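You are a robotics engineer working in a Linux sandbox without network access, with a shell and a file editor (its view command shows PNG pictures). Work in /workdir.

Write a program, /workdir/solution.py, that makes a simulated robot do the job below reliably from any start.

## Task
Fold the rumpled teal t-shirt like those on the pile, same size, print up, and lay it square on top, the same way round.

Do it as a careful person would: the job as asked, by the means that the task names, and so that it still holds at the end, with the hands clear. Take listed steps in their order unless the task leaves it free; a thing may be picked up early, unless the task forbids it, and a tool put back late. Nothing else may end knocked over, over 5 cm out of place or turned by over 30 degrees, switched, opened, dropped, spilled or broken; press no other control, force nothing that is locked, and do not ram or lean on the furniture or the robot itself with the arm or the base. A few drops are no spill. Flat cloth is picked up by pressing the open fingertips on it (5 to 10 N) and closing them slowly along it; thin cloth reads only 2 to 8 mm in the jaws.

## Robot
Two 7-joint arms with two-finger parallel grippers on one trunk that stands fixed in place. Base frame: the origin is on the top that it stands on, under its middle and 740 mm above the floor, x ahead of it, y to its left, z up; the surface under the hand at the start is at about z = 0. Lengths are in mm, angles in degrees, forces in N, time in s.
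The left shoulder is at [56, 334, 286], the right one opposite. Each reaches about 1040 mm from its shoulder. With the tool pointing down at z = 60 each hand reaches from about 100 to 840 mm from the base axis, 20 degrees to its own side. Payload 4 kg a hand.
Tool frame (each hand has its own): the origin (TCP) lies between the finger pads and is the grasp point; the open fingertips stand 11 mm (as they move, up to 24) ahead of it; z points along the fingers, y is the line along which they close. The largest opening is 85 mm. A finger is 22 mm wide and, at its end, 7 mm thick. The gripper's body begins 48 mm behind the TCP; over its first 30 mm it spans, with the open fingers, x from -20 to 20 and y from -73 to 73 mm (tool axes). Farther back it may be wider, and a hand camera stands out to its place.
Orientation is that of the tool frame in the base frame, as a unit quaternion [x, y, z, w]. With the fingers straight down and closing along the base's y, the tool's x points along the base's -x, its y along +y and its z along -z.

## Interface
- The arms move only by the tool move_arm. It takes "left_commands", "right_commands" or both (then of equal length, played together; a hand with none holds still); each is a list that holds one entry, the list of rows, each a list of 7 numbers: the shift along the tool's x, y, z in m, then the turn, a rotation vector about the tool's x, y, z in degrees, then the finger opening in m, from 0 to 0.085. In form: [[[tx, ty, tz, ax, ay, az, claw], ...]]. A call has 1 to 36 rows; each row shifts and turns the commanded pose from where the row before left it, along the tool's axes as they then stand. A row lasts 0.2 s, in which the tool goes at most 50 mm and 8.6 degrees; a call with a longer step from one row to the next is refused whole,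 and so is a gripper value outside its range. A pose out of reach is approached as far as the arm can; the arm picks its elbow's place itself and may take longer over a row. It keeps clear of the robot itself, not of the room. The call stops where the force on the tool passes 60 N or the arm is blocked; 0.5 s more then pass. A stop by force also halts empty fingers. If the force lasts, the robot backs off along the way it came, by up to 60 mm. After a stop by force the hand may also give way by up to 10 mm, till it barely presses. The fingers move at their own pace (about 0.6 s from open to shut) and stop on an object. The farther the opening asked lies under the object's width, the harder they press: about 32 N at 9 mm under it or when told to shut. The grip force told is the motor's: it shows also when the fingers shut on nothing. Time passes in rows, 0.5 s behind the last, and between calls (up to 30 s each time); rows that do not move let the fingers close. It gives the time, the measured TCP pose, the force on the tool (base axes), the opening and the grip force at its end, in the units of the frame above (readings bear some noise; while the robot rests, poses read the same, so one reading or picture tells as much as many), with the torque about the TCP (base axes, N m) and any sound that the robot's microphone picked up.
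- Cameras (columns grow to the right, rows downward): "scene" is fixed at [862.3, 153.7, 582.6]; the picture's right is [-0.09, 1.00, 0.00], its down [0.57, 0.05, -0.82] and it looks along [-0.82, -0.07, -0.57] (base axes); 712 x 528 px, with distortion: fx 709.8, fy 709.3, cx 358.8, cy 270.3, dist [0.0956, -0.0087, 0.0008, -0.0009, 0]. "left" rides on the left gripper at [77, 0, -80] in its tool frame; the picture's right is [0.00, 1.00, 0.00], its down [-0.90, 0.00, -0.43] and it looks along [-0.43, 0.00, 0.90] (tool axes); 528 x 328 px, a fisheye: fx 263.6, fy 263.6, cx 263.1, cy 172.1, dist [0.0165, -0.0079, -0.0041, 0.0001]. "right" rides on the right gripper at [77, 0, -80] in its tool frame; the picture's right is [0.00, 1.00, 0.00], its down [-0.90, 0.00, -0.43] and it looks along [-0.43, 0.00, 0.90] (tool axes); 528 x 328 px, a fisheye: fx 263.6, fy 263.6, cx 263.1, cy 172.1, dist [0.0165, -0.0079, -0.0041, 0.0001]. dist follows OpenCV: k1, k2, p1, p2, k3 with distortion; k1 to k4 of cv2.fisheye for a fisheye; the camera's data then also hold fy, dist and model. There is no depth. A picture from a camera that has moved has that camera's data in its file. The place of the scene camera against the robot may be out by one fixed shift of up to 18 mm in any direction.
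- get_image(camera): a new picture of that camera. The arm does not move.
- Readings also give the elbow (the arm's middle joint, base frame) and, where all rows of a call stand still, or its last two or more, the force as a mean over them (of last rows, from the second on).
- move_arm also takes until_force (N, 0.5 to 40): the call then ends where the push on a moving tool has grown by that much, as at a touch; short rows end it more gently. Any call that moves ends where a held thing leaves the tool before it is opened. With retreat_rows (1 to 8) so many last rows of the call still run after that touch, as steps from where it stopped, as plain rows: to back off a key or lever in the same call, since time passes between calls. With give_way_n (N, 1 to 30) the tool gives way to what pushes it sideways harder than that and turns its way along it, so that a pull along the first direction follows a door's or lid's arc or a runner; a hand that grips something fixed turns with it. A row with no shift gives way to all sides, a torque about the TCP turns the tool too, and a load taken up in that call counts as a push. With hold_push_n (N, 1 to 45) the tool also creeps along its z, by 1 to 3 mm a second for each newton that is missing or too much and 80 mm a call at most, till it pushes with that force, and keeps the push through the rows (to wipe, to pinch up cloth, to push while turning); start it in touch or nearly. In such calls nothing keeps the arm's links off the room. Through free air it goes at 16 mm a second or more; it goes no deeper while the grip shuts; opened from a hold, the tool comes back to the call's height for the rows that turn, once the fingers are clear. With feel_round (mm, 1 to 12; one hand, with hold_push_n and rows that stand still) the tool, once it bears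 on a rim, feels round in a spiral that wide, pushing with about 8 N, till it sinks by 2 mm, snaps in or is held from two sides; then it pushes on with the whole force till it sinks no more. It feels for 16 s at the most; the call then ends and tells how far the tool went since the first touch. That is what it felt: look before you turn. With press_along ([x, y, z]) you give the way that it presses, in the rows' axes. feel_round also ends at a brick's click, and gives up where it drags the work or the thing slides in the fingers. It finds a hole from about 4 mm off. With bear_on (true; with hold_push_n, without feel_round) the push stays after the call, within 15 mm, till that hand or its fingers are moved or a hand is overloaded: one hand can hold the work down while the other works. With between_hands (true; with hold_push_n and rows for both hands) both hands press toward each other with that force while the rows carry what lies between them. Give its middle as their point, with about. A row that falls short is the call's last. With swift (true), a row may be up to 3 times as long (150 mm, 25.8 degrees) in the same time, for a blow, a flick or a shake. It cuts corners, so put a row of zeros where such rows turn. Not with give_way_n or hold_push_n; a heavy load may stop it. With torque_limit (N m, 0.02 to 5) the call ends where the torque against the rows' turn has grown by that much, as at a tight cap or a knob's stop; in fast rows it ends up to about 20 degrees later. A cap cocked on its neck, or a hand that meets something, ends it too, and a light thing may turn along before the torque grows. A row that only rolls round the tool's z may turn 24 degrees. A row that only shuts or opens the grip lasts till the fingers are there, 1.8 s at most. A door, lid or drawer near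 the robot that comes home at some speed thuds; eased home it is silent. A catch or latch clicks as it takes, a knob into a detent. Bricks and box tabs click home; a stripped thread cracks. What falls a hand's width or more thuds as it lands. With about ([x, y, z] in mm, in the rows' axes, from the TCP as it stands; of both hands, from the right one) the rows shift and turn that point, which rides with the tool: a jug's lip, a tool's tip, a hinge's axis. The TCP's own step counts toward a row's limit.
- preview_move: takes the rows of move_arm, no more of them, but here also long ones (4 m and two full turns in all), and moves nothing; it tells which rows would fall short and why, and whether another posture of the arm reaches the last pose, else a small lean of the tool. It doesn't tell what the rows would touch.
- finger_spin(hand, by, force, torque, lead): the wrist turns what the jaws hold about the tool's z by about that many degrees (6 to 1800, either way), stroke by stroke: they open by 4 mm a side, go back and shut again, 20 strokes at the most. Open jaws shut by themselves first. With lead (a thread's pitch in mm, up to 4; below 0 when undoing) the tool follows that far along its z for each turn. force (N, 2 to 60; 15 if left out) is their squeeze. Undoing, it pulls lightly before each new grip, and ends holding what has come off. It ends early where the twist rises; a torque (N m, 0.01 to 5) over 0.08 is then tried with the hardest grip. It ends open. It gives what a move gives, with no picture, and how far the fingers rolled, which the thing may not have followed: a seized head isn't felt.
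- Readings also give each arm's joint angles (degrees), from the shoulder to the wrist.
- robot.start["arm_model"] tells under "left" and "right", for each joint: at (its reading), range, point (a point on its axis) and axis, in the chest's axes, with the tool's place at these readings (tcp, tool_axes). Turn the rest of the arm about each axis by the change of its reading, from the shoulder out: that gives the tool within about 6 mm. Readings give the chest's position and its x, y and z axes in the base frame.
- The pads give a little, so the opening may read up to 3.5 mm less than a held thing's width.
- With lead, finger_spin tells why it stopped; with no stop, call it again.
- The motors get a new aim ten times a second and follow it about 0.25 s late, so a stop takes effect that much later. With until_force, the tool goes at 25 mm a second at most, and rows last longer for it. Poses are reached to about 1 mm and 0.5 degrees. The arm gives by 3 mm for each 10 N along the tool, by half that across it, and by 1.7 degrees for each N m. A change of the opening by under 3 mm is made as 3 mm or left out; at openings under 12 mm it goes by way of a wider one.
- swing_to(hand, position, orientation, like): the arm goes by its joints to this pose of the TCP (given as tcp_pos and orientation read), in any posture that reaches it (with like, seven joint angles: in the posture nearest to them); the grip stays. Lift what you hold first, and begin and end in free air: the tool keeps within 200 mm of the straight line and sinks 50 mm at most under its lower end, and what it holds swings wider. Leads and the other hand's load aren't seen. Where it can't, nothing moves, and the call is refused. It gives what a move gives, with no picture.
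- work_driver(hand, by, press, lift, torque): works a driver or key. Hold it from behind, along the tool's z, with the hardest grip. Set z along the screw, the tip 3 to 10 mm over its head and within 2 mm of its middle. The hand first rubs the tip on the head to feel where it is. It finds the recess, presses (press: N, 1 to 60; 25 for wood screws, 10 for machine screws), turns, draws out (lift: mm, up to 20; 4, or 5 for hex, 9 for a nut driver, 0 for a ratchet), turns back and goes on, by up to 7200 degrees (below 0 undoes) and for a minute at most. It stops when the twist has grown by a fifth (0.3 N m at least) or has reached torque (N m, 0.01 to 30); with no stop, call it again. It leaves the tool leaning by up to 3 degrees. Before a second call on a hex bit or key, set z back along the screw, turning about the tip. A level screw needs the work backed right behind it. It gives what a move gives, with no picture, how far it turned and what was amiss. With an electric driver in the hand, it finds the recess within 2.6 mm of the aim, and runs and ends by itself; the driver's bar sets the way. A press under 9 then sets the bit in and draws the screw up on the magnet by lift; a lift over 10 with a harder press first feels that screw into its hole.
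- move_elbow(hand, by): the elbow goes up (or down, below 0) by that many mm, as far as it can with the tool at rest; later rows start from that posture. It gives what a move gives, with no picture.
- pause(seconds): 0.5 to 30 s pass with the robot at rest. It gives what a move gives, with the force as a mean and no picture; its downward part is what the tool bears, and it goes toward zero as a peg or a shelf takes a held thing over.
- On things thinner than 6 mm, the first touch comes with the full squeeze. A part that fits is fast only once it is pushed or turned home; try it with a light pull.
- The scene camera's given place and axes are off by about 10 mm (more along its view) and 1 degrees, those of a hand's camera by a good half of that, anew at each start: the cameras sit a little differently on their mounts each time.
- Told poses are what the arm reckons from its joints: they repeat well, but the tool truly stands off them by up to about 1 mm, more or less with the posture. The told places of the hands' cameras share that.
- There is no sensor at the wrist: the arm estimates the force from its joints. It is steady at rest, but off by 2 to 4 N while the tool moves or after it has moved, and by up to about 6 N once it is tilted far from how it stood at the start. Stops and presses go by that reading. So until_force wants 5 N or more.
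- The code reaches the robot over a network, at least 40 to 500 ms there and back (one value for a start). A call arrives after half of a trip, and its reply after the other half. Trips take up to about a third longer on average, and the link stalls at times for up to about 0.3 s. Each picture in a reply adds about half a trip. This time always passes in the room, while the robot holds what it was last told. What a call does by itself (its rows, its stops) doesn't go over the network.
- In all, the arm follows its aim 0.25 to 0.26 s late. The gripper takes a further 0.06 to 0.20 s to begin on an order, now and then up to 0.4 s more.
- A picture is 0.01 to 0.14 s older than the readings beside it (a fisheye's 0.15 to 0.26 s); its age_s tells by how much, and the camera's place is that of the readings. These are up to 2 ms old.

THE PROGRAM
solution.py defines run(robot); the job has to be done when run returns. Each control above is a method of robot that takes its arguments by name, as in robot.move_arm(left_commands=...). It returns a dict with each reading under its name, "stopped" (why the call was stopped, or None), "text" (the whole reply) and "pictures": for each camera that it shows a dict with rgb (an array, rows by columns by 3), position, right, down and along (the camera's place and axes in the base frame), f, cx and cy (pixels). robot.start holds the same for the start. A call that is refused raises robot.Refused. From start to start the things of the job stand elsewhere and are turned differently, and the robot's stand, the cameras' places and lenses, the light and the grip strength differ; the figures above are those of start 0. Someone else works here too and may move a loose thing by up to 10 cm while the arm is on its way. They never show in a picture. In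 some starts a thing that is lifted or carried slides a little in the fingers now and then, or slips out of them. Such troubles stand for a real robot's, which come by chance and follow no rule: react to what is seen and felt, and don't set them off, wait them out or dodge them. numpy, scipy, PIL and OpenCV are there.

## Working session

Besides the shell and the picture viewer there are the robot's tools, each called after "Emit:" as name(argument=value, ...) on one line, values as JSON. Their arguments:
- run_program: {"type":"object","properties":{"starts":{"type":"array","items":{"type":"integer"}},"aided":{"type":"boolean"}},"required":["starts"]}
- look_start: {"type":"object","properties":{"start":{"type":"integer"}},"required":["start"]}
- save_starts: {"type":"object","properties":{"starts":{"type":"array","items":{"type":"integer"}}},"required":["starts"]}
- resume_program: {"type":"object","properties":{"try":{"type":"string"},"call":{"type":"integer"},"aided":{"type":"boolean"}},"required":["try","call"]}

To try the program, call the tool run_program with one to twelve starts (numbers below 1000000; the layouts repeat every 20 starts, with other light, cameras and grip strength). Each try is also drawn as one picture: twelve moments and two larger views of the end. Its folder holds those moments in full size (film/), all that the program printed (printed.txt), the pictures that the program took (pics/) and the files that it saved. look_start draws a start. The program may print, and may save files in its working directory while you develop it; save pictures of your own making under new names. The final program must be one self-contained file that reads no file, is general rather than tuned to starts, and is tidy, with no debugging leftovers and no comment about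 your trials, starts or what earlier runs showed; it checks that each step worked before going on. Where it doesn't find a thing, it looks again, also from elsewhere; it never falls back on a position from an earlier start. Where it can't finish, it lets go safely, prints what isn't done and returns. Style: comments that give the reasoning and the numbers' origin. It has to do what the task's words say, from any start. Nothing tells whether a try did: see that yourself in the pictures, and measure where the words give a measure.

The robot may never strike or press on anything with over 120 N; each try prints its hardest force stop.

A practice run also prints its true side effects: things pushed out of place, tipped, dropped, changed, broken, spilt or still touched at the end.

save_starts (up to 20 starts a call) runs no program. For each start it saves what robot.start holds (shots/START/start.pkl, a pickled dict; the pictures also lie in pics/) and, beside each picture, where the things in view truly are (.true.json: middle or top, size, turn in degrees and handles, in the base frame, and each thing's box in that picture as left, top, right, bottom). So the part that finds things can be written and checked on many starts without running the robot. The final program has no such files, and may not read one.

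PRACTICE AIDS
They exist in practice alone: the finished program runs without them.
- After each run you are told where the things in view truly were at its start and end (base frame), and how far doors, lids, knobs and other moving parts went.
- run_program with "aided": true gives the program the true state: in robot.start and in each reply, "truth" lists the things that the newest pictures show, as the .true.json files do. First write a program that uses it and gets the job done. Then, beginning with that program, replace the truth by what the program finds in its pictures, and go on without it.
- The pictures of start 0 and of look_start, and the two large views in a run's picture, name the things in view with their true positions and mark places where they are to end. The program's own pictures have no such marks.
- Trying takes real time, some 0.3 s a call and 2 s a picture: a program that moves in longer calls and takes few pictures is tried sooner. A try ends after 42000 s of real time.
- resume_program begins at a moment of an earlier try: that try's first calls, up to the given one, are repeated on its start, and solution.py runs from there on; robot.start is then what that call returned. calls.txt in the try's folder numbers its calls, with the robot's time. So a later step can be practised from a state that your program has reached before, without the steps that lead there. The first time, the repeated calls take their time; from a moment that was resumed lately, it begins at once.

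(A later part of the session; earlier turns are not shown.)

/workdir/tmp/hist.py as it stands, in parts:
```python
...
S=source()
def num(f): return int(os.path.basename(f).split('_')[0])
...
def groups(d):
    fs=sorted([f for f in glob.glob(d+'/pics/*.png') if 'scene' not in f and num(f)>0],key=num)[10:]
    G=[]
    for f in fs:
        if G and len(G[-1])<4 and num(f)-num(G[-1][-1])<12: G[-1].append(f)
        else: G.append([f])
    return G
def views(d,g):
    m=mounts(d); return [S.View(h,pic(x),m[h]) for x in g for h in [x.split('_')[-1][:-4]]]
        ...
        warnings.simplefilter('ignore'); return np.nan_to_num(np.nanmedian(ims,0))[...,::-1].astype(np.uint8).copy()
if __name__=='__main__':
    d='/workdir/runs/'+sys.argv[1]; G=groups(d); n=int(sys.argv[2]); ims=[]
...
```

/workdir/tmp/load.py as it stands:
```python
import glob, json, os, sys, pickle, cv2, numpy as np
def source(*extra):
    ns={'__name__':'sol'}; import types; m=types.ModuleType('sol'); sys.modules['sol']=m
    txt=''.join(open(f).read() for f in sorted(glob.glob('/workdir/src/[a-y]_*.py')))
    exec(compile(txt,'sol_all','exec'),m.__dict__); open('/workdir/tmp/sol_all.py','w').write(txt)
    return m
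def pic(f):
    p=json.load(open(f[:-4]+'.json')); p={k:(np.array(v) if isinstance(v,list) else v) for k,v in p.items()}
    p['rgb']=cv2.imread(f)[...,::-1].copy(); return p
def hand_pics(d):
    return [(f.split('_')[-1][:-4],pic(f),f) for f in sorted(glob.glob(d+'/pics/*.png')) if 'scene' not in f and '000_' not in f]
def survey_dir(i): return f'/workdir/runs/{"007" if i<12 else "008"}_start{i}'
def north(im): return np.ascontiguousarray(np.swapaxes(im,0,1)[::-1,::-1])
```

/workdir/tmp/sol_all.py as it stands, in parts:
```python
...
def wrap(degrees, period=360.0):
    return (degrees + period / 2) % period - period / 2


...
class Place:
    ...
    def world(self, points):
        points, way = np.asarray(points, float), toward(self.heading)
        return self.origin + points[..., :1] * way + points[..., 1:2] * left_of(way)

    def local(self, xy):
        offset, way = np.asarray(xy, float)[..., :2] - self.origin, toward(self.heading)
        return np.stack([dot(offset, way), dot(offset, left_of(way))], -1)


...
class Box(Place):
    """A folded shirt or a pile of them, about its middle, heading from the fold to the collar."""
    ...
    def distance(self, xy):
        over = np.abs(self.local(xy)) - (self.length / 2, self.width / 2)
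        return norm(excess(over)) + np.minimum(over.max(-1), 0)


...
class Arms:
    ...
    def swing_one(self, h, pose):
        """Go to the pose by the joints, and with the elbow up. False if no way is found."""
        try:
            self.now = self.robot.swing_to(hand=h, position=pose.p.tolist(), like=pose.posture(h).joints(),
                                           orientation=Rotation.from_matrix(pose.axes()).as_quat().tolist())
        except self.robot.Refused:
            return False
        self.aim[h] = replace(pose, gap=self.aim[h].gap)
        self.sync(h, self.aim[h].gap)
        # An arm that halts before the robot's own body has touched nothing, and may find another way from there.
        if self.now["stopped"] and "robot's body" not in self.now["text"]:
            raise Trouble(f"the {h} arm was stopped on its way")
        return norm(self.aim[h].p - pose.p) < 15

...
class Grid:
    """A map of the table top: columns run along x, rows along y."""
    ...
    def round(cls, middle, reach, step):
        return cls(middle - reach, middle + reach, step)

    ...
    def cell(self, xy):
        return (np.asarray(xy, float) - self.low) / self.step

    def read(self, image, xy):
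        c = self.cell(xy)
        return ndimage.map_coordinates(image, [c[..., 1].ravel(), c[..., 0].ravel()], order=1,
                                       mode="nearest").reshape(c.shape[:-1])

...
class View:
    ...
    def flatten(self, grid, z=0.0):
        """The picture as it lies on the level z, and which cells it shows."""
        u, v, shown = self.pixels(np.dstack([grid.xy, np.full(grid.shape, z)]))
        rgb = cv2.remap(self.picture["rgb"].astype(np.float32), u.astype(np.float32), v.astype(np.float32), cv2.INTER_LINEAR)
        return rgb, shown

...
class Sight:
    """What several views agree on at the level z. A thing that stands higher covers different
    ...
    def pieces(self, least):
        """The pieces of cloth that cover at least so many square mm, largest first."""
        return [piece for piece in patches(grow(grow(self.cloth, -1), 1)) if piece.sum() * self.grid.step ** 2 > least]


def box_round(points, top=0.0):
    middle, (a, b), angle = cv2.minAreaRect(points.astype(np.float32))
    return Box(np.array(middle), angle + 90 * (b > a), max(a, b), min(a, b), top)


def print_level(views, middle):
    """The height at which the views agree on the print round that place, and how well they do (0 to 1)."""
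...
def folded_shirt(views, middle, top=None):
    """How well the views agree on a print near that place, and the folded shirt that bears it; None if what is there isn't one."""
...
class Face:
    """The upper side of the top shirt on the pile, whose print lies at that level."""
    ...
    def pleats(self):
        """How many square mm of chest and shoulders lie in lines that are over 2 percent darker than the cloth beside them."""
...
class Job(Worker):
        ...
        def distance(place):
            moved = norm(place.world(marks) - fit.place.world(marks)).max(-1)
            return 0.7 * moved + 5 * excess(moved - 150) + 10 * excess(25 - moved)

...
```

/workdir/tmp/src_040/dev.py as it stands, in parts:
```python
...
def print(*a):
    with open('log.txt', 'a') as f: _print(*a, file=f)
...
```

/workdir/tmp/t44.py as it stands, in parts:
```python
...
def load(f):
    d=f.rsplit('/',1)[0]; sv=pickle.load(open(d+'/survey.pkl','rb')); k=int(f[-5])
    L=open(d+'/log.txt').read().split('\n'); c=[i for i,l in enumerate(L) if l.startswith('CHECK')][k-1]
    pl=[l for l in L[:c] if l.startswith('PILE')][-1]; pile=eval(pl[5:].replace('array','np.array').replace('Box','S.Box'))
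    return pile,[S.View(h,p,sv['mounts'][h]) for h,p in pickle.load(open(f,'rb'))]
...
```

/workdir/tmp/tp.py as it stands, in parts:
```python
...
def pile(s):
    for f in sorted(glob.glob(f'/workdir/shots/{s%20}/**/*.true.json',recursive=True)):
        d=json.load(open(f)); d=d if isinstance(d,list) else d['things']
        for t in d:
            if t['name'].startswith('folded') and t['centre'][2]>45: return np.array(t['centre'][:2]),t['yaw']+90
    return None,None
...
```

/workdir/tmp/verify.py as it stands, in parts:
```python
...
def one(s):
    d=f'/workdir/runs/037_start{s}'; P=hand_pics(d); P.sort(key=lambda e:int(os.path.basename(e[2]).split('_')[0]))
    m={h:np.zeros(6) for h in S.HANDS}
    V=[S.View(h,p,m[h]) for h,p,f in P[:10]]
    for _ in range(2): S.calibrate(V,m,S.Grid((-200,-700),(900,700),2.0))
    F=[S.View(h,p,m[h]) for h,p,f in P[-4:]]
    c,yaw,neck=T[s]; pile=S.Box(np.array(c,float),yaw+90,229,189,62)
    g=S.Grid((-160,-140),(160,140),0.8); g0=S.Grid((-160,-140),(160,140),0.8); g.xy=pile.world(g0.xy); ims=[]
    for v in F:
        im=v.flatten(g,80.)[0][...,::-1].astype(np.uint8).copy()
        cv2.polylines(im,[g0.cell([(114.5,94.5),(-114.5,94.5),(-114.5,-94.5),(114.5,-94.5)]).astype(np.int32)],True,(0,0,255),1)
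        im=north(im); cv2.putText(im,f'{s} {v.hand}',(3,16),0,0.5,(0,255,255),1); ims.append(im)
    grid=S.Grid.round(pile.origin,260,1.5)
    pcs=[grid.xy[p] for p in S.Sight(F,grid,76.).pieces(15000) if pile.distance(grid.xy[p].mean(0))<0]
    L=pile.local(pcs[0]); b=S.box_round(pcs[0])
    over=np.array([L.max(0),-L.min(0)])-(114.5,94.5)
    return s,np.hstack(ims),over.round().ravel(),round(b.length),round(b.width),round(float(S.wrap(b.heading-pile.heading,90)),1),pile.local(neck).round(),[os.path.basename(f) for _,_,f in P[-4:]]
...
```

Emit:
run_program(starts=[144,145,146,147,148,149,150,151,152,153,154,155])

```text
start 144: the program ran to its end; ended at 1482 s after 525 calls; force stops 0; side effects: none; picture: runs/040_start144/film.png
truly, at the start (base frame, mm): toddler t-shirt middle [385.0, -39.0, 26.0], its own corners (two of the hem, then the upper outer ends) [[375.0, -23.0, 1.0], [367.0, -89.0, 1.0], [363.0, -131.0, 5.0], [376.0, 60.0, 1.0]], the middle of its top edge [316.0, -131.0, 1.0], 24% lying open; folded toddler t-shirt middle [607.0, 280.0, 52.0], turned 29.0 degrees; folded toddler t-shirt middle [607.0, 292.0, 31.0], turned 30.0 degrees; folded toddler t-shirt middle [604.0, 282.0, 10.0], turned 28.0 degrees
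truly, at the end (base frame, mm): toddler t-shirt middle [621.0, 270.0, 75.0], its own corners (two of the hem, then the upper outer ends) [[574.0, 330.0, 68.0], [623.0, 348.0, 74.0], [551.0, 301.0, 77.0], [662.0, 332.0, 81.0]], the middle of its top edge [578.0, 386.0, 61.0], 28% lying open; size sign middle [403.0, 615.0, 45.0], turned 45.0 degrees
the cloth slipped on the way
the shirt does not lie square on the pile
the cloth slipped on the way
The shirt lies folded on the pile.

start 145: the program ran to its end; ended at 812 s after 267 calls; force stops 0; side effects: none; picture: runs/040_start145/film.png
truly, at the start (base frame, mm): toddler t-shirt middle [349.0, -6.0, 26.0], its own corners (two of the hem, then the upper outer ends) [[341.0, 11.0, 1.0], [327.0, -54.0, 1.0], [318.0, -95.0, 5.0], [351.0, 93.0, 1.0]], the middle of its top edge [271.0, -90.0, 1.0], 24% lying open; folded toddler t-shirt middle [531.0, 169.0, 52.0], turned 27.0 degrees; folded toddler t-shirt middle [531.0, 180.0, 31.0], turned 28.0 degrees; folded toddler t-shirt middle [528.0, 170.0, 10.0], turned 26.0 degrees
truly, at the end (base frame, mm): toddler t-shirt middle [539.0, 157.0, 74.0], its own corners (two of the hem, then the upper outer ends) [[462.0, 227.0, 68.0], [536.0, 261.0, 69.0], [476.0, 168.0, 78.0], [566.0, 221.0, 79.0]], the middle of its top edge [496.0, 266.0, 64.0], 28% lying open; size sign middle [367.0, 580.0, 45.0], turned 45.0 degrees
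The shirt lies folded on the pile.

start 146: the program ran to its end; ended at 1375 s after 448 calls; force stops 0; side effects: none; picture: runs/040_start146/film.png
truly, at the start (base frame, mm): toddler t-shirt middle [340.0, -6.0, 26.0], its own corners (two of the hem, then the upper outer ends) [[339.0, 13.0, 1.0], [301.0, -42.0, 1.0], [278.0, -77.0, 5.0], [378.0, 86.0, 1.0]], the middle of its top edge [237.0, -55.0, 1.0], 24% lying open; folded toddler t-shirt middle [545.0, 284.0, 52.0], turned 46.0 degrees; folded toddler t-shirt middle [536.0, 293.0, 31.0], turned 48.0 degrees; folded toddler t-shirt middle [540.0, 285.0, 10.0], turned 45.0 degrees
truly, at the end (base frame, mm): toddler t-shirt middle [550.0, 279.0, 73.0], its own corners (two of the hem, then the upper outer ends) [[456.0, 284.0, 66.0], [521.0, 372.0, 64.0], [483.0, 277.0, 77.0], [549.0, 353.0, 75.0]], the middle of its top edge [463.0, 370.0, 64.0], 30% lying open; size sign middle [367.0, 651.0, 45.0], turned 45.0 degrees
a pinch came up short
The shirt lies folded on the pile.

start 147: the program ran to its end; ended at 791 s after 287 calls; force stops 0; side effects: none; picture: runs/040_start147/film.png
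truly, at the start (base frame, mm): toddler t-shirt middle [423.0, 83.0, 26.0], its own corners (two of the hem, then the upper outer ends) [[415.0, 100.0, 1.0], [399.0, 35.0, 1.0], [390.0, -6.0, 5.0], [427.0, 182.0, 1.0]], the middle of its top edge [344.0, 0.0, 1.0], 24% lying open; folded toddler t-shirt middle [646.0, 324.0, 52.0], turned 55.0 degrees; folded toddler t-shirt middle [634.0, 329.0, 31.0], turned 56.0 degrees; folded toddler t-shirt middle [635.0, 321.0, 10.0], turned 53.0 degrees
truly, at the end (base frame, mm): toddler t-shirt middle [650.0, 312.0, 76.0], its own corners (two of the hem, then the upper outer ends) [[556.0, 311.0, 64.0], [611.0, 378.0, 75.0], [582.0, 300.0, 87.0], [644.0, 379.0, 78.0]], the middle of its top edge [547.0, 387.0, 64.0], 29% lying open
a pinch came up short
a pinch came up short
a pinch came up short
The shirt lies folded on the pile.

start 148: the program ran to its end; ended at 1825 s after 549 calls; force stops 0; side effects: none; picture: runs/040_start148/film.png
truly, at the start (base frame, mm): toddler t-shirt middle [344.0, 97.0, 26.0], its own corners (two of the hem, then the upper outer ends) [[340.0, 115.0, 1.0], [311.0, 55.0, 1.0], [294.0, 17.0, 5.0], [368.0, 193.0, 1.0]], the middle of its top edge [250.0, 32.0, 1.0], 24% lying open; folded toddler t-shirt middle [590.0, 339.0, 52.0], turned 26.0 degrees; folded toddler t-shirt middle [590.0, 350.0, 31.0], turned 27.0 degrees; folded toddler t-shirt middle [586.0, 340.0, 10.0], turned 24.0 degrees
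truly, at the end (base frame, mm): toddler t-shirt middle [596.0, 329.0, 76.0], its own corners (two of the hem, then the upper outer ends) [[528.0, 390.0, 67.0], [610.0, 416.0, 70.0], [526.0, 360.0, 86.0], [629.0, 399.0, 79.0]], the middle of its top edge [550.0, 440.0, 64.0], 28% lying open; size sign middle [403.0, 686.0, 45.0], turned 45.0 degrees
the shirt does not lie square on the pile
The shirt lies folded on the pile.

start 149: the program ran to its end; ended at 2608 s after 887 calls; force stops 0; side effects: none; picture: runs/040_start149/film.png
truly, at the start (base frame, mm): toddler t-shirt middle [284.0, 31.0, 26.0], its own corners (two of the hem, then the upper outer ends) [[278.0, 49.0, 1.0], [255.0, -14.0, 1.0], [242.0, -54.0, 5.0], [298.0, 129.0, 1.0]], the middle of its top edge [196.0, -43.0, 1.0], 24% lying open; folded toddler t-shirt middle [590.0, 300.0, 52.0], turned 39.0 degrees; folded toddler t-shirt middle [587.0, 311.0, 31.0], turned 40.0 degrees; folded toddler t-shirt middle [589.0, 304.0, 10.0], turned 38.0 degrees; size sign middle [367.0, 651.0, 45.0], turned 45.0 degrees
truly, at the end (base frame, mm): toddler t-shirt middle [598.0, 294.0, 75.0], its own corners (two of the hem, then the upper outer ends) [[512.0, 335.0, 65.0], [587.0, 363.0, 72.0], [530.0, 296.0, 80.0], [617.0, 358.0, 76.0]], the middle of its top edge [518.0, 394.0, 62.0], 28% lying open; size sign middle [367.0, 651.0, 45.0], turned 45.0 degrees
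a pinch came up short
a pinch came up short
a pinch came up short
the cloth slipped on the way
the cloth slipped on the way
the cloth slipped on the way
The shirt lies folded on the pile.

start 150: the program ran to its end; ended at 1506 s after 501 calls; force stops 0; side effects: none; picture: runs/040_start150/film.png
truly, at the start (base frame, mm): toddler t-shirt middle [394.0, -32.0, 26.0], its own corners (two of the hem, then the upper outer ends) [[385.0, -15.0, 1.0], [371.0, -80.0, 1.0], [363.0, -122.0, 5.0], [394.0, 67.0, 1.0]], the middle of its top edge [317.0, -117.0, 1.0], 24% lying open; folded toddler t-shirt middle [631.0, 258.0, 52.0], turned 71.0 degrees; folded toddler t-shirt middle [625.0, 266.0, 31.0], turned 72.0 degrees; folded toddler t-shirt middle [629.0, 259.0, 10.0], turned 70.0 degrees
truly, at the end (base frame, mm): toddler t-shirt middle [641.0, 248.0, 75.0], its own corners (two of the hem, then the upper outer ends) [[543.0, 231.0, 69.0], [572.0, 310.0, 72.0], [583.0, 204.0, 84.0], [609.0, 307.0, 75.0]], the middle of its top edge [530.0, 278.0, 64.0], 28% lying open; size sign middle [403.0, 615.0, 45.0], turned 45.0 degrees
the shirt does not lie square on the pile
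The shirt lies folded on the pile.

start 151: the program ran to its end; ended at 1273 s after 429 calls; force stops 0; side effects: none; picture: runs/040_start151/film.png
truly, at the start (base frame, mm): toddler t-shirt middle [370.0, 71.0, 26.0], its own corners (two of the hem, then the upper outer ends) [[357.0, 85.0, 1.0], [362.0, 19.0, 1.0], [366.0, -23.0, 5.0], [343.0, 166.0, 1.0]], the middle of its top edge [320.0, -32.0, 1.0], 24% lying open; folded toddler t-shirt middle [619.0, 351.0, 52.0], turned 37.0 degrees; folded toddler t-shirt middle [618.0, 364.0, 31.0], turned 38.0 degrees; folded toddler t-shirt middle [619.0, 357.0, 10.0], turned 35.0 degrees
truly, at the end (base frame, mm): toddler t-shirt middle [622.0, 342.0, 74.0], its own corners (two of the hem, then the upper outer ends) [[547.0, 382.0, 69.0], [601.0, 421.0, 68.0], [551.0, 350.0, 81.0], [645.0, 411.0, 74.0]], the middle of its top edge [554.0, 446.0, 64.0], 29% lying open; size sign middle [403.0, 686.0, 45.0], turned 45.0 degrees
an arm was cut short on the way
The shirt lies folded on the pile.

start 152: the program ran to its end; ended at 488 s after 180 calls; force stops 0; side effects: none; picture: runs/040_start152/film.png
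truly, at the start (base frame, mm): toddler t-shirt middle [465.0, 27.0, 26.0], its own corners (two of the hem, then the upper outer ends) [[455.0, 43.0, 1.0], [447.0, -23.0, 1.0], [442.0, -65.0, 5.0], [457.0, 126.0, 1.0]], the middle of its top edge [395.0, -64.0, 1.0], 24% lying open; folded toddler t-shirt middle [661.0, 357.0, 52.0], turned 46.0 degrees; folded toddler t-shirt middle [652.0, 366.0, 31.0], turned 47.0 degrees; folded toddler t-shirt middle [656.0, 358.0, 10.0], turned 44.0 degrees
truly, at the end (base frame, mm): toddler t-shirt middle [668.0, 347.0, 76.0], its own corners (two of the hem, then the upper outer ends) [[590.0, 380.0, 70.0], [656.0, 428.0, 81.0], [607.0, 342.0, 88.0], [667.0, 409.0, 86.0]], the middle of its top edge [591.0, 443.0, 64.0], 27% lying open
The shirt lies folded on the pile.

start 153: the program ran to its end; ended at 640 s after 215 calls; force stops 0; side effects: none; picture: runs/040_start153/film.png
truly, at the start (base frame, mm): toddler t-shirt middle [401.0, -206.0, 26.0], its own corners (two of the hem, then the upper outer ends) [[384.0, -197.0, 1.0], [410.0, -259.0, 1.0], [427.0, -298.0, 5.0], [346.0, -124.0, 1.0]], the middle of its top edge [385.0, -320.0, 1.0], 24% lying open; folded toddler t-shirt middle [334.0, 139.0, 52.0], turned 105.0 degrees; folded toddler t-shirt middle [323.0, 136.0, 31.0], turned 106.0 degrees; folded toddler t-shirt middle [330.0, 131.0, 10.0], turned 103.0 degrees
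truly, at the end (base frame, mm): toddler t-shirt middle [350.0, 141.0, 74.0], its own corners (two of the hem, then the upper outer ends) [[286.0, 52.0, 67.0], [266.0, 158.0, 67.0], [311.0, 81.0, 82.0], [306.0, 179.0, 78.0]], the middle of its top edge [231.0, 108.0, 64.0], 30% lying open
The shirt lies folded on the pile.

start 154: the program ran to its end; ended at 1525 s after 526 calls; force stops 0; side effects: none; picture: runs/040_start154/film.png
truly, at the start (base frame, mm): toddler t-shirt middle [329.0, 67.0, 26.0], its own corners (two of the hem, then the upper outer ends) [[329.0, 85.0, 1.0], [288.0, 33.0, 1.0], [263.0, -1.0, 5.0], [373.0, 155.0, 1.0]], the middle of its top edge [222.0, 23.0, 1.0], 24% lying open; folded toddler t-shirt middle [506.0, 341.0, 52.0], turned 55.0 degrees; folded toddler t-shirt middle [494.0, 346.0, 31.0], turned 56.0 degrees; folded toddler t-shirt middle [495.0, 338.0, 10.0], turned 53.0 degrees
truly, at the end (base frame, mm): toddler t-shirt middle [513.0, 336.0, 76.0], its own corners (two of the hem, then the upper outer ends) [[424.0, 375.0, 67.0], [473.0, 424.0, 67.0], [454.0, 324.0, 86.0], [519.0, 411.0, 74.0]], the middle of its top edge [414.0, 397.0, 64.0], 26% lying open; size sign middle [367.0, 651.0, 45.0], turned 45.0 degrees
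a pinch came up short
a pinch came up short
The shirt lies folded on the pile.

start 155: the program ran to its end; ended at 482 s after 161 calls; force stops 0; side effects: none; picture: runs/040_start155/film.png
truly, at the start (base frame, mm): toddler t-shirt middle [168.0, -49.0, 26.0], its own corners (two of the hem, then the upper outer ends) [[160.0, -32.0, 1.0], [144.0, -97.0, 1.0], [135.0, -138.0, 5.0], [171.0, 50.0, 1.0]], the middle of its top edge [89.0, -133.0, 1.0], 24% lying open; folded toddler t-shirt middle [273.0, 188.0, 52.0], turned 58.0 degrees; folded toddler t-shirt middle [262.0, 193.0, 31.0], turned 59.0 degrees; folded toddler t-shirt middle [263.0, 184.0, 10.0], turned 56.0 degrees
truly, at the end (base frame, mm): toddler t-shirt middle [279.0, 180.0, 75.0], its own corners (two of the hem, then the upper outer ends) [[195.0, 194.0, 70.0], [237.0, 269.0, 68.0], [238.0, 184.0, 75.0], [263.0, 250.0, 75.0]], the middle of its top edge [172.0, 244.0, 63.0], 28% lying open; size sign middle [191.0, 545.0, 45.0], turned 45.0 degrees
The shirt lies folded on the pile.
```

```bash
cd /workdir/tmp; export OMP_NUM_THREADS=1; cat > verify2.py <<'EOF'
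from hist import *
from multiprocessing import Pool
B=sys.argv[1]; T=eval(open(f'/workdir/tmp/truth{B}.txt').read())
def one(s):
    d=f'/workdir/runs/{B}_start{s}'; G=groups(d); F=views(d,G[-1])
    c,yaw,neck=T[s]; pile=S.Box(np.array(c,float),yaw+90,229,189,62)
    g=S.Grid((-152,-128),(152,128),0.8); g0=S.Grid((-152,-128),(152,128),0.8); g.xy=pile.world(g0.xy); ims=[]
    for v in F[:2]:
        im=v.flatten(g,80.)[0][...,::-1].astype(np.uint8).copy()
        cv2.polylines(im,[g0.cell([(114.5,94.5),(-114.5,94.5),(-114.5,-94.5),(114.5,-94.5)]).astype(np.int32)],True,(0,0,255),1)
        im=north(im); cv2.putText(im,f'{s} {v.hand}',(3,16),0,0.5,(0,255,255),1); ims.append(im)
    grid=S.Grid.round(pile.origin,260,1.5)
    pcs=[grid.xy[p] for p in S.Sight(F,grid,76.).pieces(15000) if pile.distance(grid.xy[p].mean(0))<0]
    L=pile.local(pcs[0]); b=S.box_round(pcs[0]); over=np.array([L.max(0),-L.min(0)])-(114.5,94.5); hist=[]
    for gr in G[::-1][:3]:
        V=views(d,gr); lev=S.print_level(V,pile.origin)[0]
        if lev<72 or abs(V[0].picture['position'][2]-480)>15: break
        f=S.Face(V,pile,lev); hist.insert(0,(f.tucks.round().astype(int).tolist(),round(f.pleats())))
    return s,np.hstack(ims),'over',over.round().ravel(),'size',round(b.length),round(b.width),'turn',round(float(S.wrap(b.heading-pile.heading,90)),1),'neck',pile.local(neck).round(),hist
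if __name__=='__main__':
    R=Pool(2).map(one,list(T))
    for r in R: print(r[0],*r[2:])
    I=[r[1] for r in R]; I+=[I[0]*0]*(-len(I)%6)
    for k in range(len(I)//6): cv2.imwrite(f'/workdir/tmp/v{B}_{k}.png',np.vstack([np.hstack(I[6*k+j:6*k+j+2]) for j in (0,2,4)]))
EOF
echo "{144:((607,280),29,(578,386)),145:((531,169),27,(496,266)),146:((545,284),46,(463,370)),147:((646,324),55,(547,387)),148:((590,339),26,(550,440)),149:((590,300),39,(518,394)),150:((631,258),71,(530,278)),151:((619,351),37,(554,446)),152:((661,357),46,(591,443)),153:((334,139),105,(231,108)),154:((506,341),55,(414,397)),155:((273,188),58,(172,244))}" > truth040.txt; python3 verify2.py 040 2>&1 | tail -14 | cut -c1-200
```

```text
144 over [ -2. -12.  15.  17.] size 232 185 turn -7.8 neck [107. -26.] [([0, -2], 19)]
145 over [-8. -1.  4.  2.] size 224 190 turn -1.9 neck [102. -13.] [([1, 3], 6)]
146 over [ 6.  5. -1. -1.] size 233 193 turn 0.2 neck [119.  -5.] [([-1, 2], 24)]
147 over [ 6.  9. -1. -7.] size 233 191 turn 0.1 neck [117.   5.] [([4, 4], 6)]
148 over [-3. -6.  6.  5.] size 227 187 turn -4.0 neck [108.  -8.] [([3, 1], 32)]
149 over [ 5.  1.  3. -3.] size 236 187 turn 1.9 neck [118.  -3.] [([1, -1], 20)]
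150 over [ 0. 13.  2. -5.] size 228 194 turn 5.2 neck [102.  14.] [([5, 2], 30)]
151 over [ 2.  2.  1. -4.] size 233 186 turn -0.7 neck [115.  -5.] [([6, 7], 24), ([2, 3], 5)]
152 over [-2.  2.  3.  1.] size 226 192 turn -2.8 neck [110. -13.] [([2, 1], 24)]
153 over [-2.  9.  4. -3.] size 230 194 turn 0.5 neck [108.   3.] [([7, 6], 253), ([1, 0], 108)]
154 over [ 9. -0. -0. -3.] size 233 185 turn -2.9 neck [107.   7.] [([3, 2], 0)]
155 over [  1.   4.   2. -10.] size 232 182 turn 1.0 neck [115.   6.] [([-1, -1], 50)]
```

View /workdir/tmp/v040_0.png

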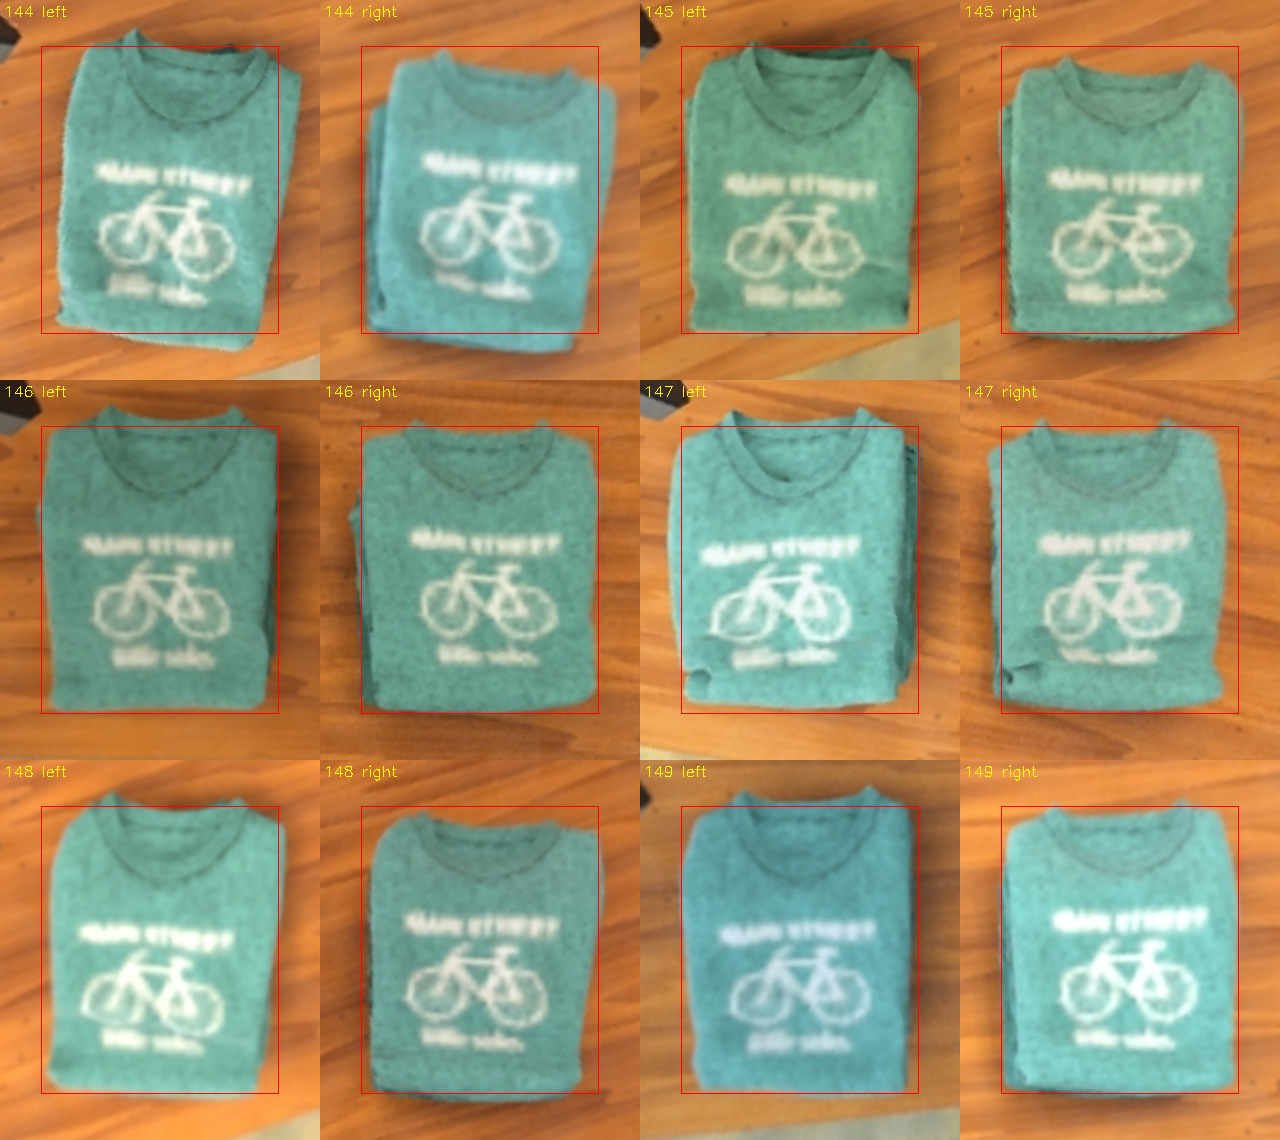

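View /workdir/tmp/v040_1.png

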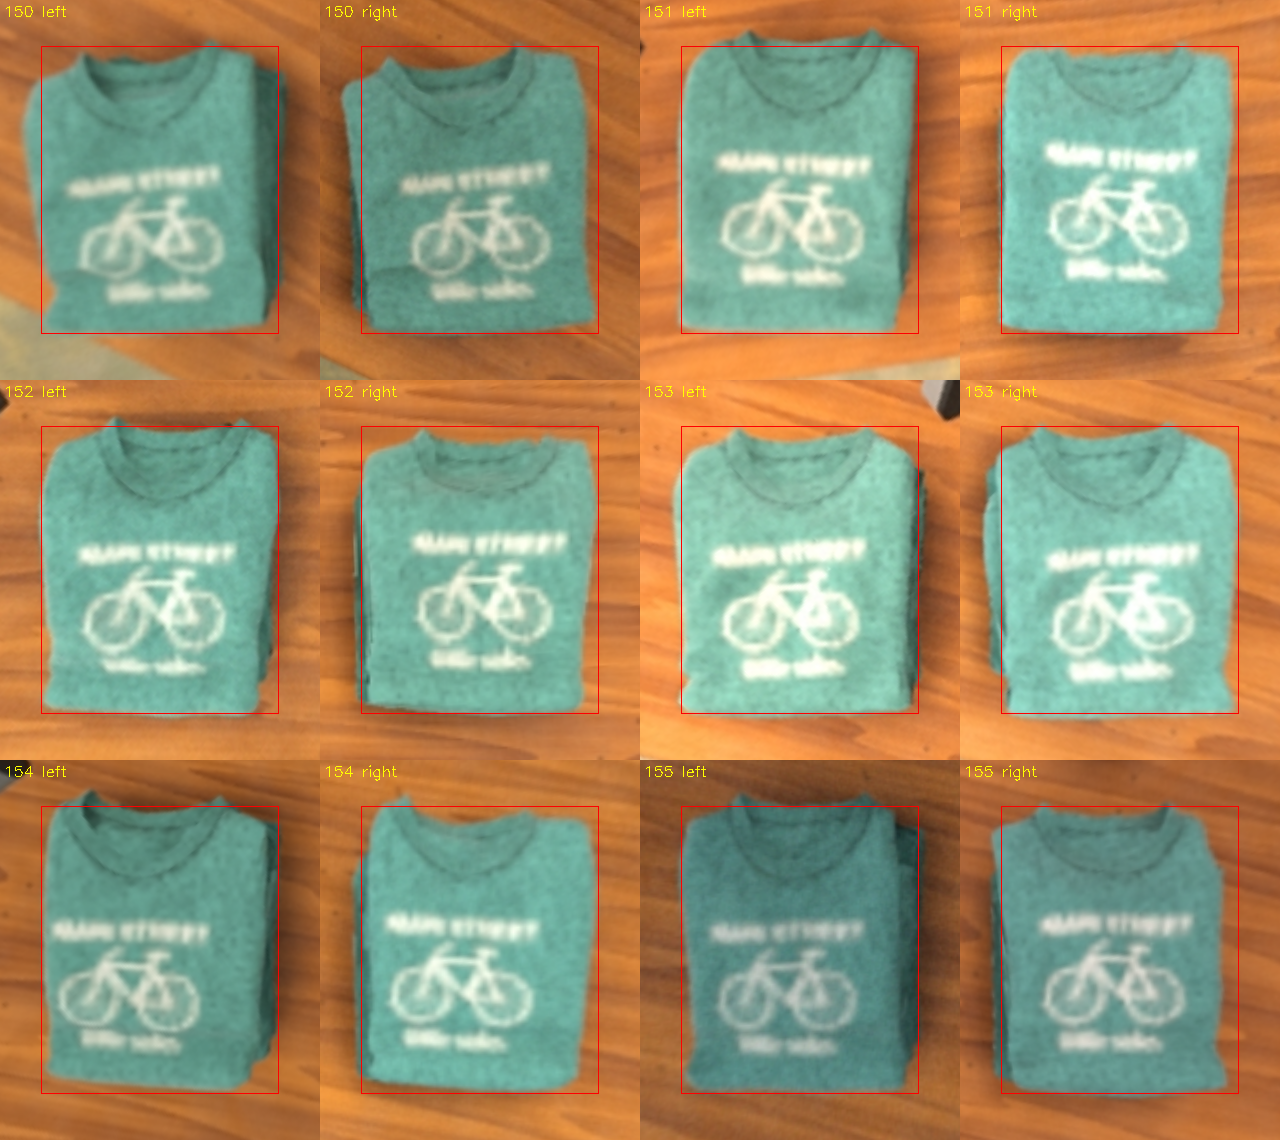

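```bash
cd /workdir/tmp; export OMP_NUM_THREADS=1; cat > p144.py <<'EOF'
from hist import *
T=eval(open('truth040.txt').read()); rows=[]
for s in (144,148,150):
    d=f'/workdir/runs/040_start{s}'; c,yaw,neck=T[s]; pile=S.Box(np.array(c,float),yaw+90,229,189,62); ims=[]
    g=S.Grid((-152,-128),(152,128),0.8); g0=S.Grid((-152,-128),(152,128),0.8); g.xy=pile.world(g0.xy)
    for gr in groups(d):
        if abs(json.load(open(gr[0][:-4]+'.json'))['position'][2]-480)>15: continue
        V=views(d,gr); ag,b=S.folded_shirt(V,pile.origin)
        print(s,num(gr[0]),len(V),'top',b.top,'at',pile.local(b.origin).round(),'turn',round(S.wrap(b.heading-pile.heading),1),round(b.length),round(b.width),'neck in its frame',b.local(neck).round())
        col=[]
        for v in V[:2]:
            im=v.flatten(g,b.top-6)[0][...,::-1].astype(np.uint8).copy()
            cv2.polylines(im,[g0.cell([(114.5,94.5),(-114.5,94.5),(-114.5,-94.5),(114.5,-94.5)]).astype(np.int32)],True,(0,0,255),1)
            im=north(im); cv2.putText(im,f'{s} #{num(gr[0])} top {b.top:.0f}',(3,16),0,0.5,(0,255,255),1); col.append(im)
        ims.append(np.vstack(col))
    if s==144: cv2.imwrite('p144.png',np.hstack(ims))
EOF
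python3 p144.py 2>&1 | tail -20 | cut -c1-160
```

```text
144 28 4 top 54.0 at [-2.  1.] turn 0.6 228 185 neck in its frame [109. -28.]
144 297 4 top 54.0 at [-2.  1.] turn 0.1 228 185 neck in its frame [109. -27.]
144 334 4 top 82.0 at [-11. -16.] turn -5.4 228 225 neck in its frame [118.   1.]
144 542 4 top 54.0 at [-9. -5.] turn -5.4 228 194 neck in its frame [117. -10.]
144 572 4 top 86.0 at [-9. -8.] turn -8.1 233 186 neck in its frame [117.  -1.]
148 29 4 top 56.0 at [-2. -1.] turn 0.2 225 183 neck in its frame [111.  -8.]
148 273 4 top 56.0 at [-2. -1.] turn 0.2 225 183 neck in its frame [111.  -8.]
148 304 4 top 86.0 at [-2. -2.] turn 0.2 226 200 neck in its frame [111.  -7.]
148 324 4 top 86.0 at [-4. -3.] turn 0.2 226 202 neck in its frame [112.  -6.]
148 572 4 top 56.0 at [-6. -2.] turn -2.9 223 186 neck in its frame [114.  -0.]
148 601 4 top 88.0 at [-6. -2.] turn -4.0 225 186 neck in its frame [115.   2.]
150 28 4 top 58.0 at [-1.  1.] turn 0.8 222 188 neck in its frame [104.  11.]
150 218 4 top 58.0 at [-1.  1.] turn 0.6 222 188 neck in its frame [103.  11.]
150 249 4 top 88.0 at [-8.  2.] turn -1.6 233 188 neck in its frame [110.  15.]
150 269 4 top 88.0 at [-10.   2.] turn -1.0 236 188 neck in its frame [112.  14.]
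150 518 4 top 60.0 at [-2.  1.] turn 0.6 221 187 neck in its frame [104.  12.]
150 548 4 top 86.0 at [-3.  4.] turn 5.3 229 194 neck in its frame [106.   0.]
```

View /workdir/tmp/p144.png

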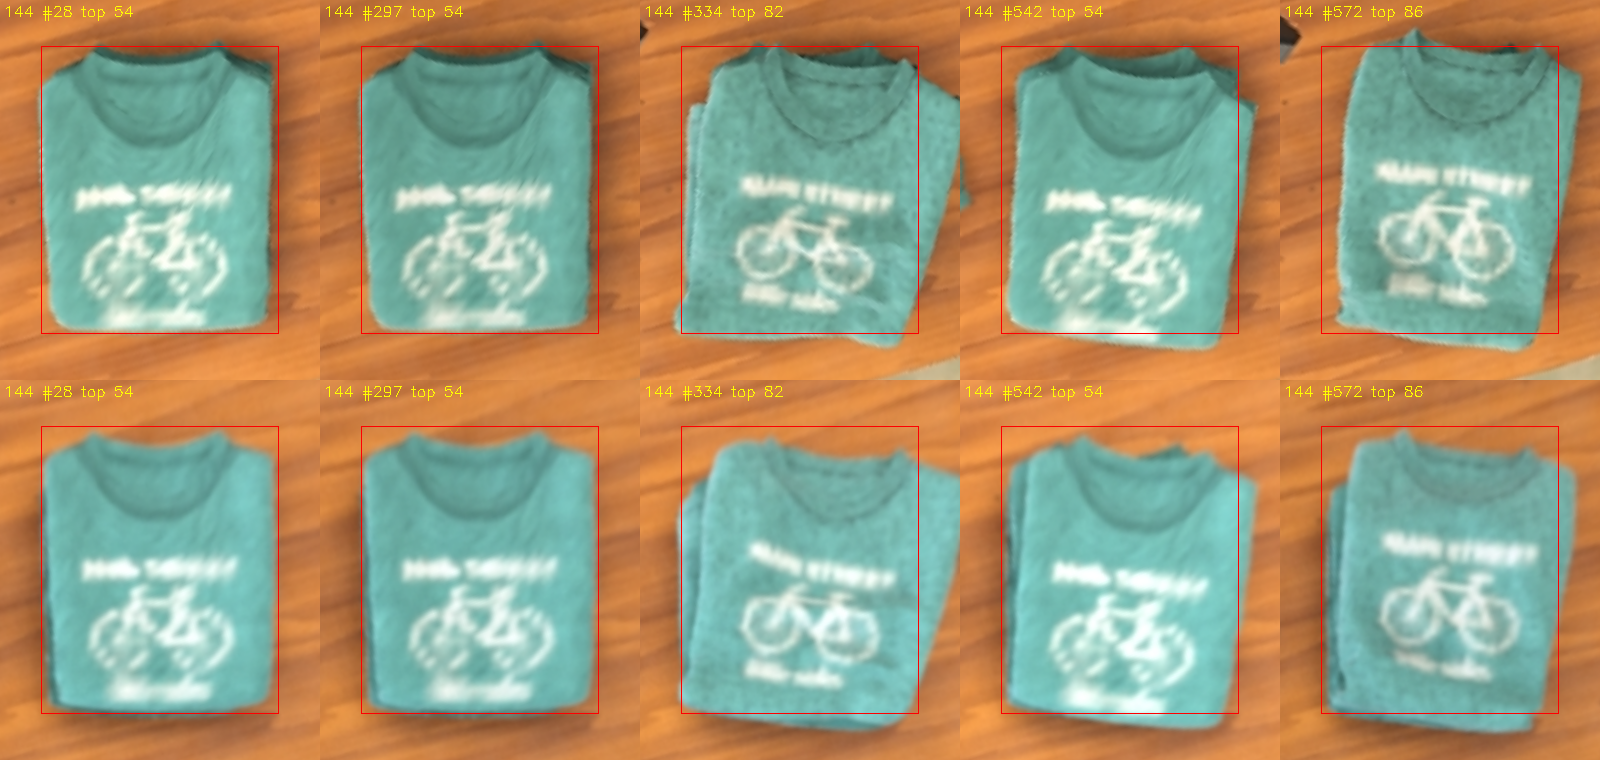

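Emit:
run_program(starts=[156,157,158,159,160,161,162,163])

```text
start 156: the program ran to its end; ended at 2437 s after 781 calls; force stops 0; side effects: none; picture: runs/041_start156/film.png
truly, at the start (base frame, mm): toddler t-shirt middle [306.0, 25.0, 26.0], its own corners (two of the hem, then the upper outer ends) [[295.0, 41.0, 1.0], [289.0, -25.0, 1.0], [285.0, -67.0, 5.0], [296.0, 123.0, 1.0]], the middle of its top edge [238.0, -68.0, 1.0], 24% lying open; folded toddler t-shirt middle [502.0, 334.0, 52.0], turned 58.0 degrees; folded toddler t-shirt middle [490.0, 339.0, 31.0], turned 59.0 degrees; folded toddler t-shirt middle [491.0, 330.0, 10.0], turned 56.0 degrees
truly, at the end (base frame, mm): toddler t-shirt middle [509.0, 329.0, 74.0], its own corners (two of the hem, then the upper outer ends) [[407.0, 338.0, 67.0], [453.0, 394.0, 70.0], [454.0, 307.0, 78.0], [503.0, 400.0, 73.0]], the middle of its top edge [411.0, 395.0, 64.0], 28% lying open; size sign middle [332.0, 615.0, 45.0], turned 45.0 degrees
a pinch came up short
a pinch came up short
the cloth slipped on the way
a pinch came up short
The shirt lies folded on the pile.

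start 157: the program ran to its end; ended at 2057 s after 643 calls; force stops 0; side effects: none; picture: runs/041_start157/film.png
truly, at the start (base frame, mm): toddler t-shirt middle [436.0, 61.0, 26.0], its own corners (two of the hem, then the upper outer ends) [[417.0, 65.0, 1.0], [459.0, 13.0, 1.0], [486.0, -20.0, 5.0], [360.0, 124.0, 1.0]], the middle of its top edge [452.0, -53.0, 1.0], 24% lying open; folded toddler t-shirt middle [377.0, 374.0, 52.0], turned 90.0 degrees; folded toddler t-shirt middle [365.0, 376.0, 31.0], turned 91.0 degrees; folded toddler t-shirt middle [373.0, 372.0, 10.0], turned 88.0 degrees
truly, at the end (base frame, mm): toddler t-shirt middle [393.0, 369.0, 75.0], its own corners (two of the hem, then the upper outer ends) [[325.0, 338.0, 71.0], [307.0, 410.0, 64.0], [339.0, 323.0, 77.0], [369.0, 426.0, 77.0]], the middle of its top edge [265.0, 370.0, 64.0], 29% lying open; size sign middle [0.0, 470.0, 45.0], turned 90.0 degrees
the shirt does not lie square on the pile
a pinch came up short
The shirt lies folded on the pile.

start 158: the program ran to its end; ended at 666 s after 229 calls; force stops 0; side effects: none; picture: runs/041_start158/film.png
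truly, at the start (base frame, mm): toddler t-shirt middle [210.0, 70.0, 26.0], its own corners (two of the hem, then the upper outer ends) [[191.0, 70.0, 1.0], [243.0, 29.0, 1.0], [276.0, 3.0, 5.0], [122.0, 116.0, 1.0]], the middle of its top edge [251.0, -37.0, 1.0], 24% lying open
truly, at the end (base frame, mm): toddler t-shirt middle [-75.0, 202.0, 78.0], its own corners (two of the hem, then the upper outer ends) [[-76.0, 81.0, 67.0], [-159.0, 147.0, 68.0], [-42.0, 147.0, 84.0], [-144.0, 211.0, 74.0]], the middle of its top edge [-120.0, 94.0, 64.0], 26% lying open
The shirt lies folded on the pile.

start 159: the program ran to its end; ended at 697 s after 250 calls; force stops 0; side effects: none; picture: runs/041_start159/film.png
truly, at the start (base frame, mm): toddler t-shirt middle [367.0, 44.0, 26.0], its own corners (two of the hem, then the upper outer ends) [[364.0, 62.0, 1.0], [332.0, 3.0, 1.0], [312.0, -34.0, 5.0], [396.0, 138.0, 1.0]], the middle of its top edge [269.0, -16.0, 1.0], 23% lying open; folded toddler t-shirt middle [643.0, 330.0, 52.0], turned 66.0 degrees; folded toddler t-shirt middle [636.0, 337.0, 31.0], turned 67.0 degrees; folded toddler t-shirt middle [638.0, 329.0, 10.0], turned 64.0 degrees
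truly, at the end (base frame, mm): toddler t-shirt middle [648.0, 326.0, 74.0], its own corners (two of the hem, then the upper outer ends) [[551.0, 310.0, 66.0], [588.0, 410.0, 67.0], [590.0, 299.0, 79.0], [627.0, 391.0, 78.0]], the middle of its top edge [544.0, 392.0, 62.0], 29% lying open
The shirt lies folded on the pile.

start 160: the program ran to its end; ended at 1767 s after 553 calls; force stops 0; side effects: none; picture: runs/041_start160/film.png
truly, at the start (base frame, mm): toddler t-shirt middle [400.0, 119.0, 26.0], its own corners (two of the hem, then the upper outer ends) [[383.0, 126.0, 1.0], [413.0, 67.0, 1.0], [432.0, 29.0, 5.0], [339.0, 196.0, 1.0]], the middle of its top edge [393.0, 4.0, 1.0], 24% lying open; folded toddler t-shirt middle [341.0, 417.0, 52.0], turned 77.0 degrees; folded toddler t-shirt middle [332.0, 427.0, 31.0], turned 78.0 degrees; folded toddler t-shirt middle [337.0, 419.0, 10.0], turned 76.0 degrees
truly, at the end (base frame, mm): toddler t-shirt middle [355.0, 414.0, 75.0], its own corners (two of the hem, then the upper outer ends) [[267.0, 364.0, 75.0], [302.0, 488.0, 67.0], [281.0, 386.0, 80.0], [328.0, 471.0, 78.0]], the middle of its top edge [232.0, 434.0, 65.0], 30% lying open; size sign middle [-50.0, 520.0, 45.0], turned 90.0 degrees
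the shirt does not lie square on the pile
a pinch came up short
a pinch came up short
The shirt lies folded on the pile.

start 161: the program ran to its end; ended at 2959 s after 864 calls; force stops 0; side effects: none; picture: runs/041_start161/film.png
truly, at the start (base frame, mm): toddler t-shirt middle [292.0, 15.0, 26.0], its own corners (two of the hem, then the upper outer ends) [[279.0, 29.0, 1.0], [283.0, -38.0, 1.0], [287.0, -80.0, 5.0], [267.0, 110.0, 1.0]], the middle of its top edge [240.0, -88.0, 1.0], 24% lying open; folded toddler t-shirt middle [536.0, 292.0, 52.0], turned 37.0 degrees; folded toddler t-shirt middle [535.0, 305.0, 31.0], turned 38.0 degrees; folded toddler t-shirt middle [536.0, 298.0, 10.0], turned 36.0 degrees
truly, at the end (base frame, mm): toddler t-shirt middle [560.0, 274.0, 74.0], its own corners (two of the hem, then the upper outer ends) [[479.0, 324.0, 68.0], [586.0, 379.0, 71.0], [498.0, 310.0, 75.0], [590.0, 326.0, 72.0]], the middle of its top edge [498.0, 384.0, 64.0], 31% lying open; size sign middle [332.0, 686.0, 45.0], turned 45.0 degrees
a pinch came up short
the shirt does not lie square on the pile
The shirt lies folded on the pile.

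start 162: the program ran to its end; ended at 1012 s after 330 calls; force stops 0; side effects: none; picture: runs/041_start162/film.png
truly, at the start (base frame, mm): toddler t-shirt middle [371.0, -247.0, 26.0], its own corners (two of the hem, then the upper outer ends) [[352.0, -249.0, 1.0], [407.0, -287.0, 1.0], [442.0, -310.0, 5.0], [280.0, -209.0, 1.0]], the middle of its top edge [420.0, -352.0, 1.0], 24% lying open; folded toddler t-shirt middle [364.0, 133.0, 52.0], turned 62.0 degrees; folded toddler t-shirt middle [358.0, 135.0, 31.0], turned 63.0 degrees; folded toddler t-shirt middle [361.0, 128.0, 10.0], turned 60.0 degrees
truly, at the end (base frame, mm): toddler t-shirt middle [369.0, 124.0, 75.0], its own corners (two of the hem, then the upper outer ends) [[265.0, 120.0, 69.0], [328.0, 201.0, 67.0], [306.0, 102.0, 86.0], [312.0, 170.0, 63.0]], the middle of its top edge [259.0, 181.0, 67.0], 31% lying open
The shirt lies folded on the pile.

start 163: the program ran to its end; ended at 1060 s after 336 calls; force stops 0; side effects: none; picture: runs/041_start163/film.png
truly, at the start (base frame, mm): toddler t-shirt middle [290.0, -35.0, 26.0], its own corners (two of the hem, then the upper outer ends) [[286.0, -17.0, 1.0], [257.0, -77.0, 1.0], [240.0, -116.0, 5.0], [313.0, 61.0, 1.0]], the middle of its top edge [195.0, -100.0, 1.0], 23% lying open; folded toddler t-shirt middle [600.0, 193.0, 52.0], turned 43.0 degrees; folded toddler t-shirt middle [594.0, 203.0, 31.0], turned 45.0 degrees; folded toddler t-shirt middle [596.0, 196.0, 10.0], turned 42.0 degrees
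truly, at the end (base frame, mm): toddler t-shirt middle [607.0, 186.0, 75.0], its own corners (two of the hem, then the upper outer ends) [[508.0, 209.0, 65.0], [580.0, 249.0, 77.0], [541.0, 181.0, 81.0], [609.0, 257.0, 74.0]], the middle of its top edge [524.0, 279.0, 63.0], 29% lying open; size sign middle [332.0, 545.0, 45.0], turned 45.0 degrees
The shirt lies folded on the pile.
```

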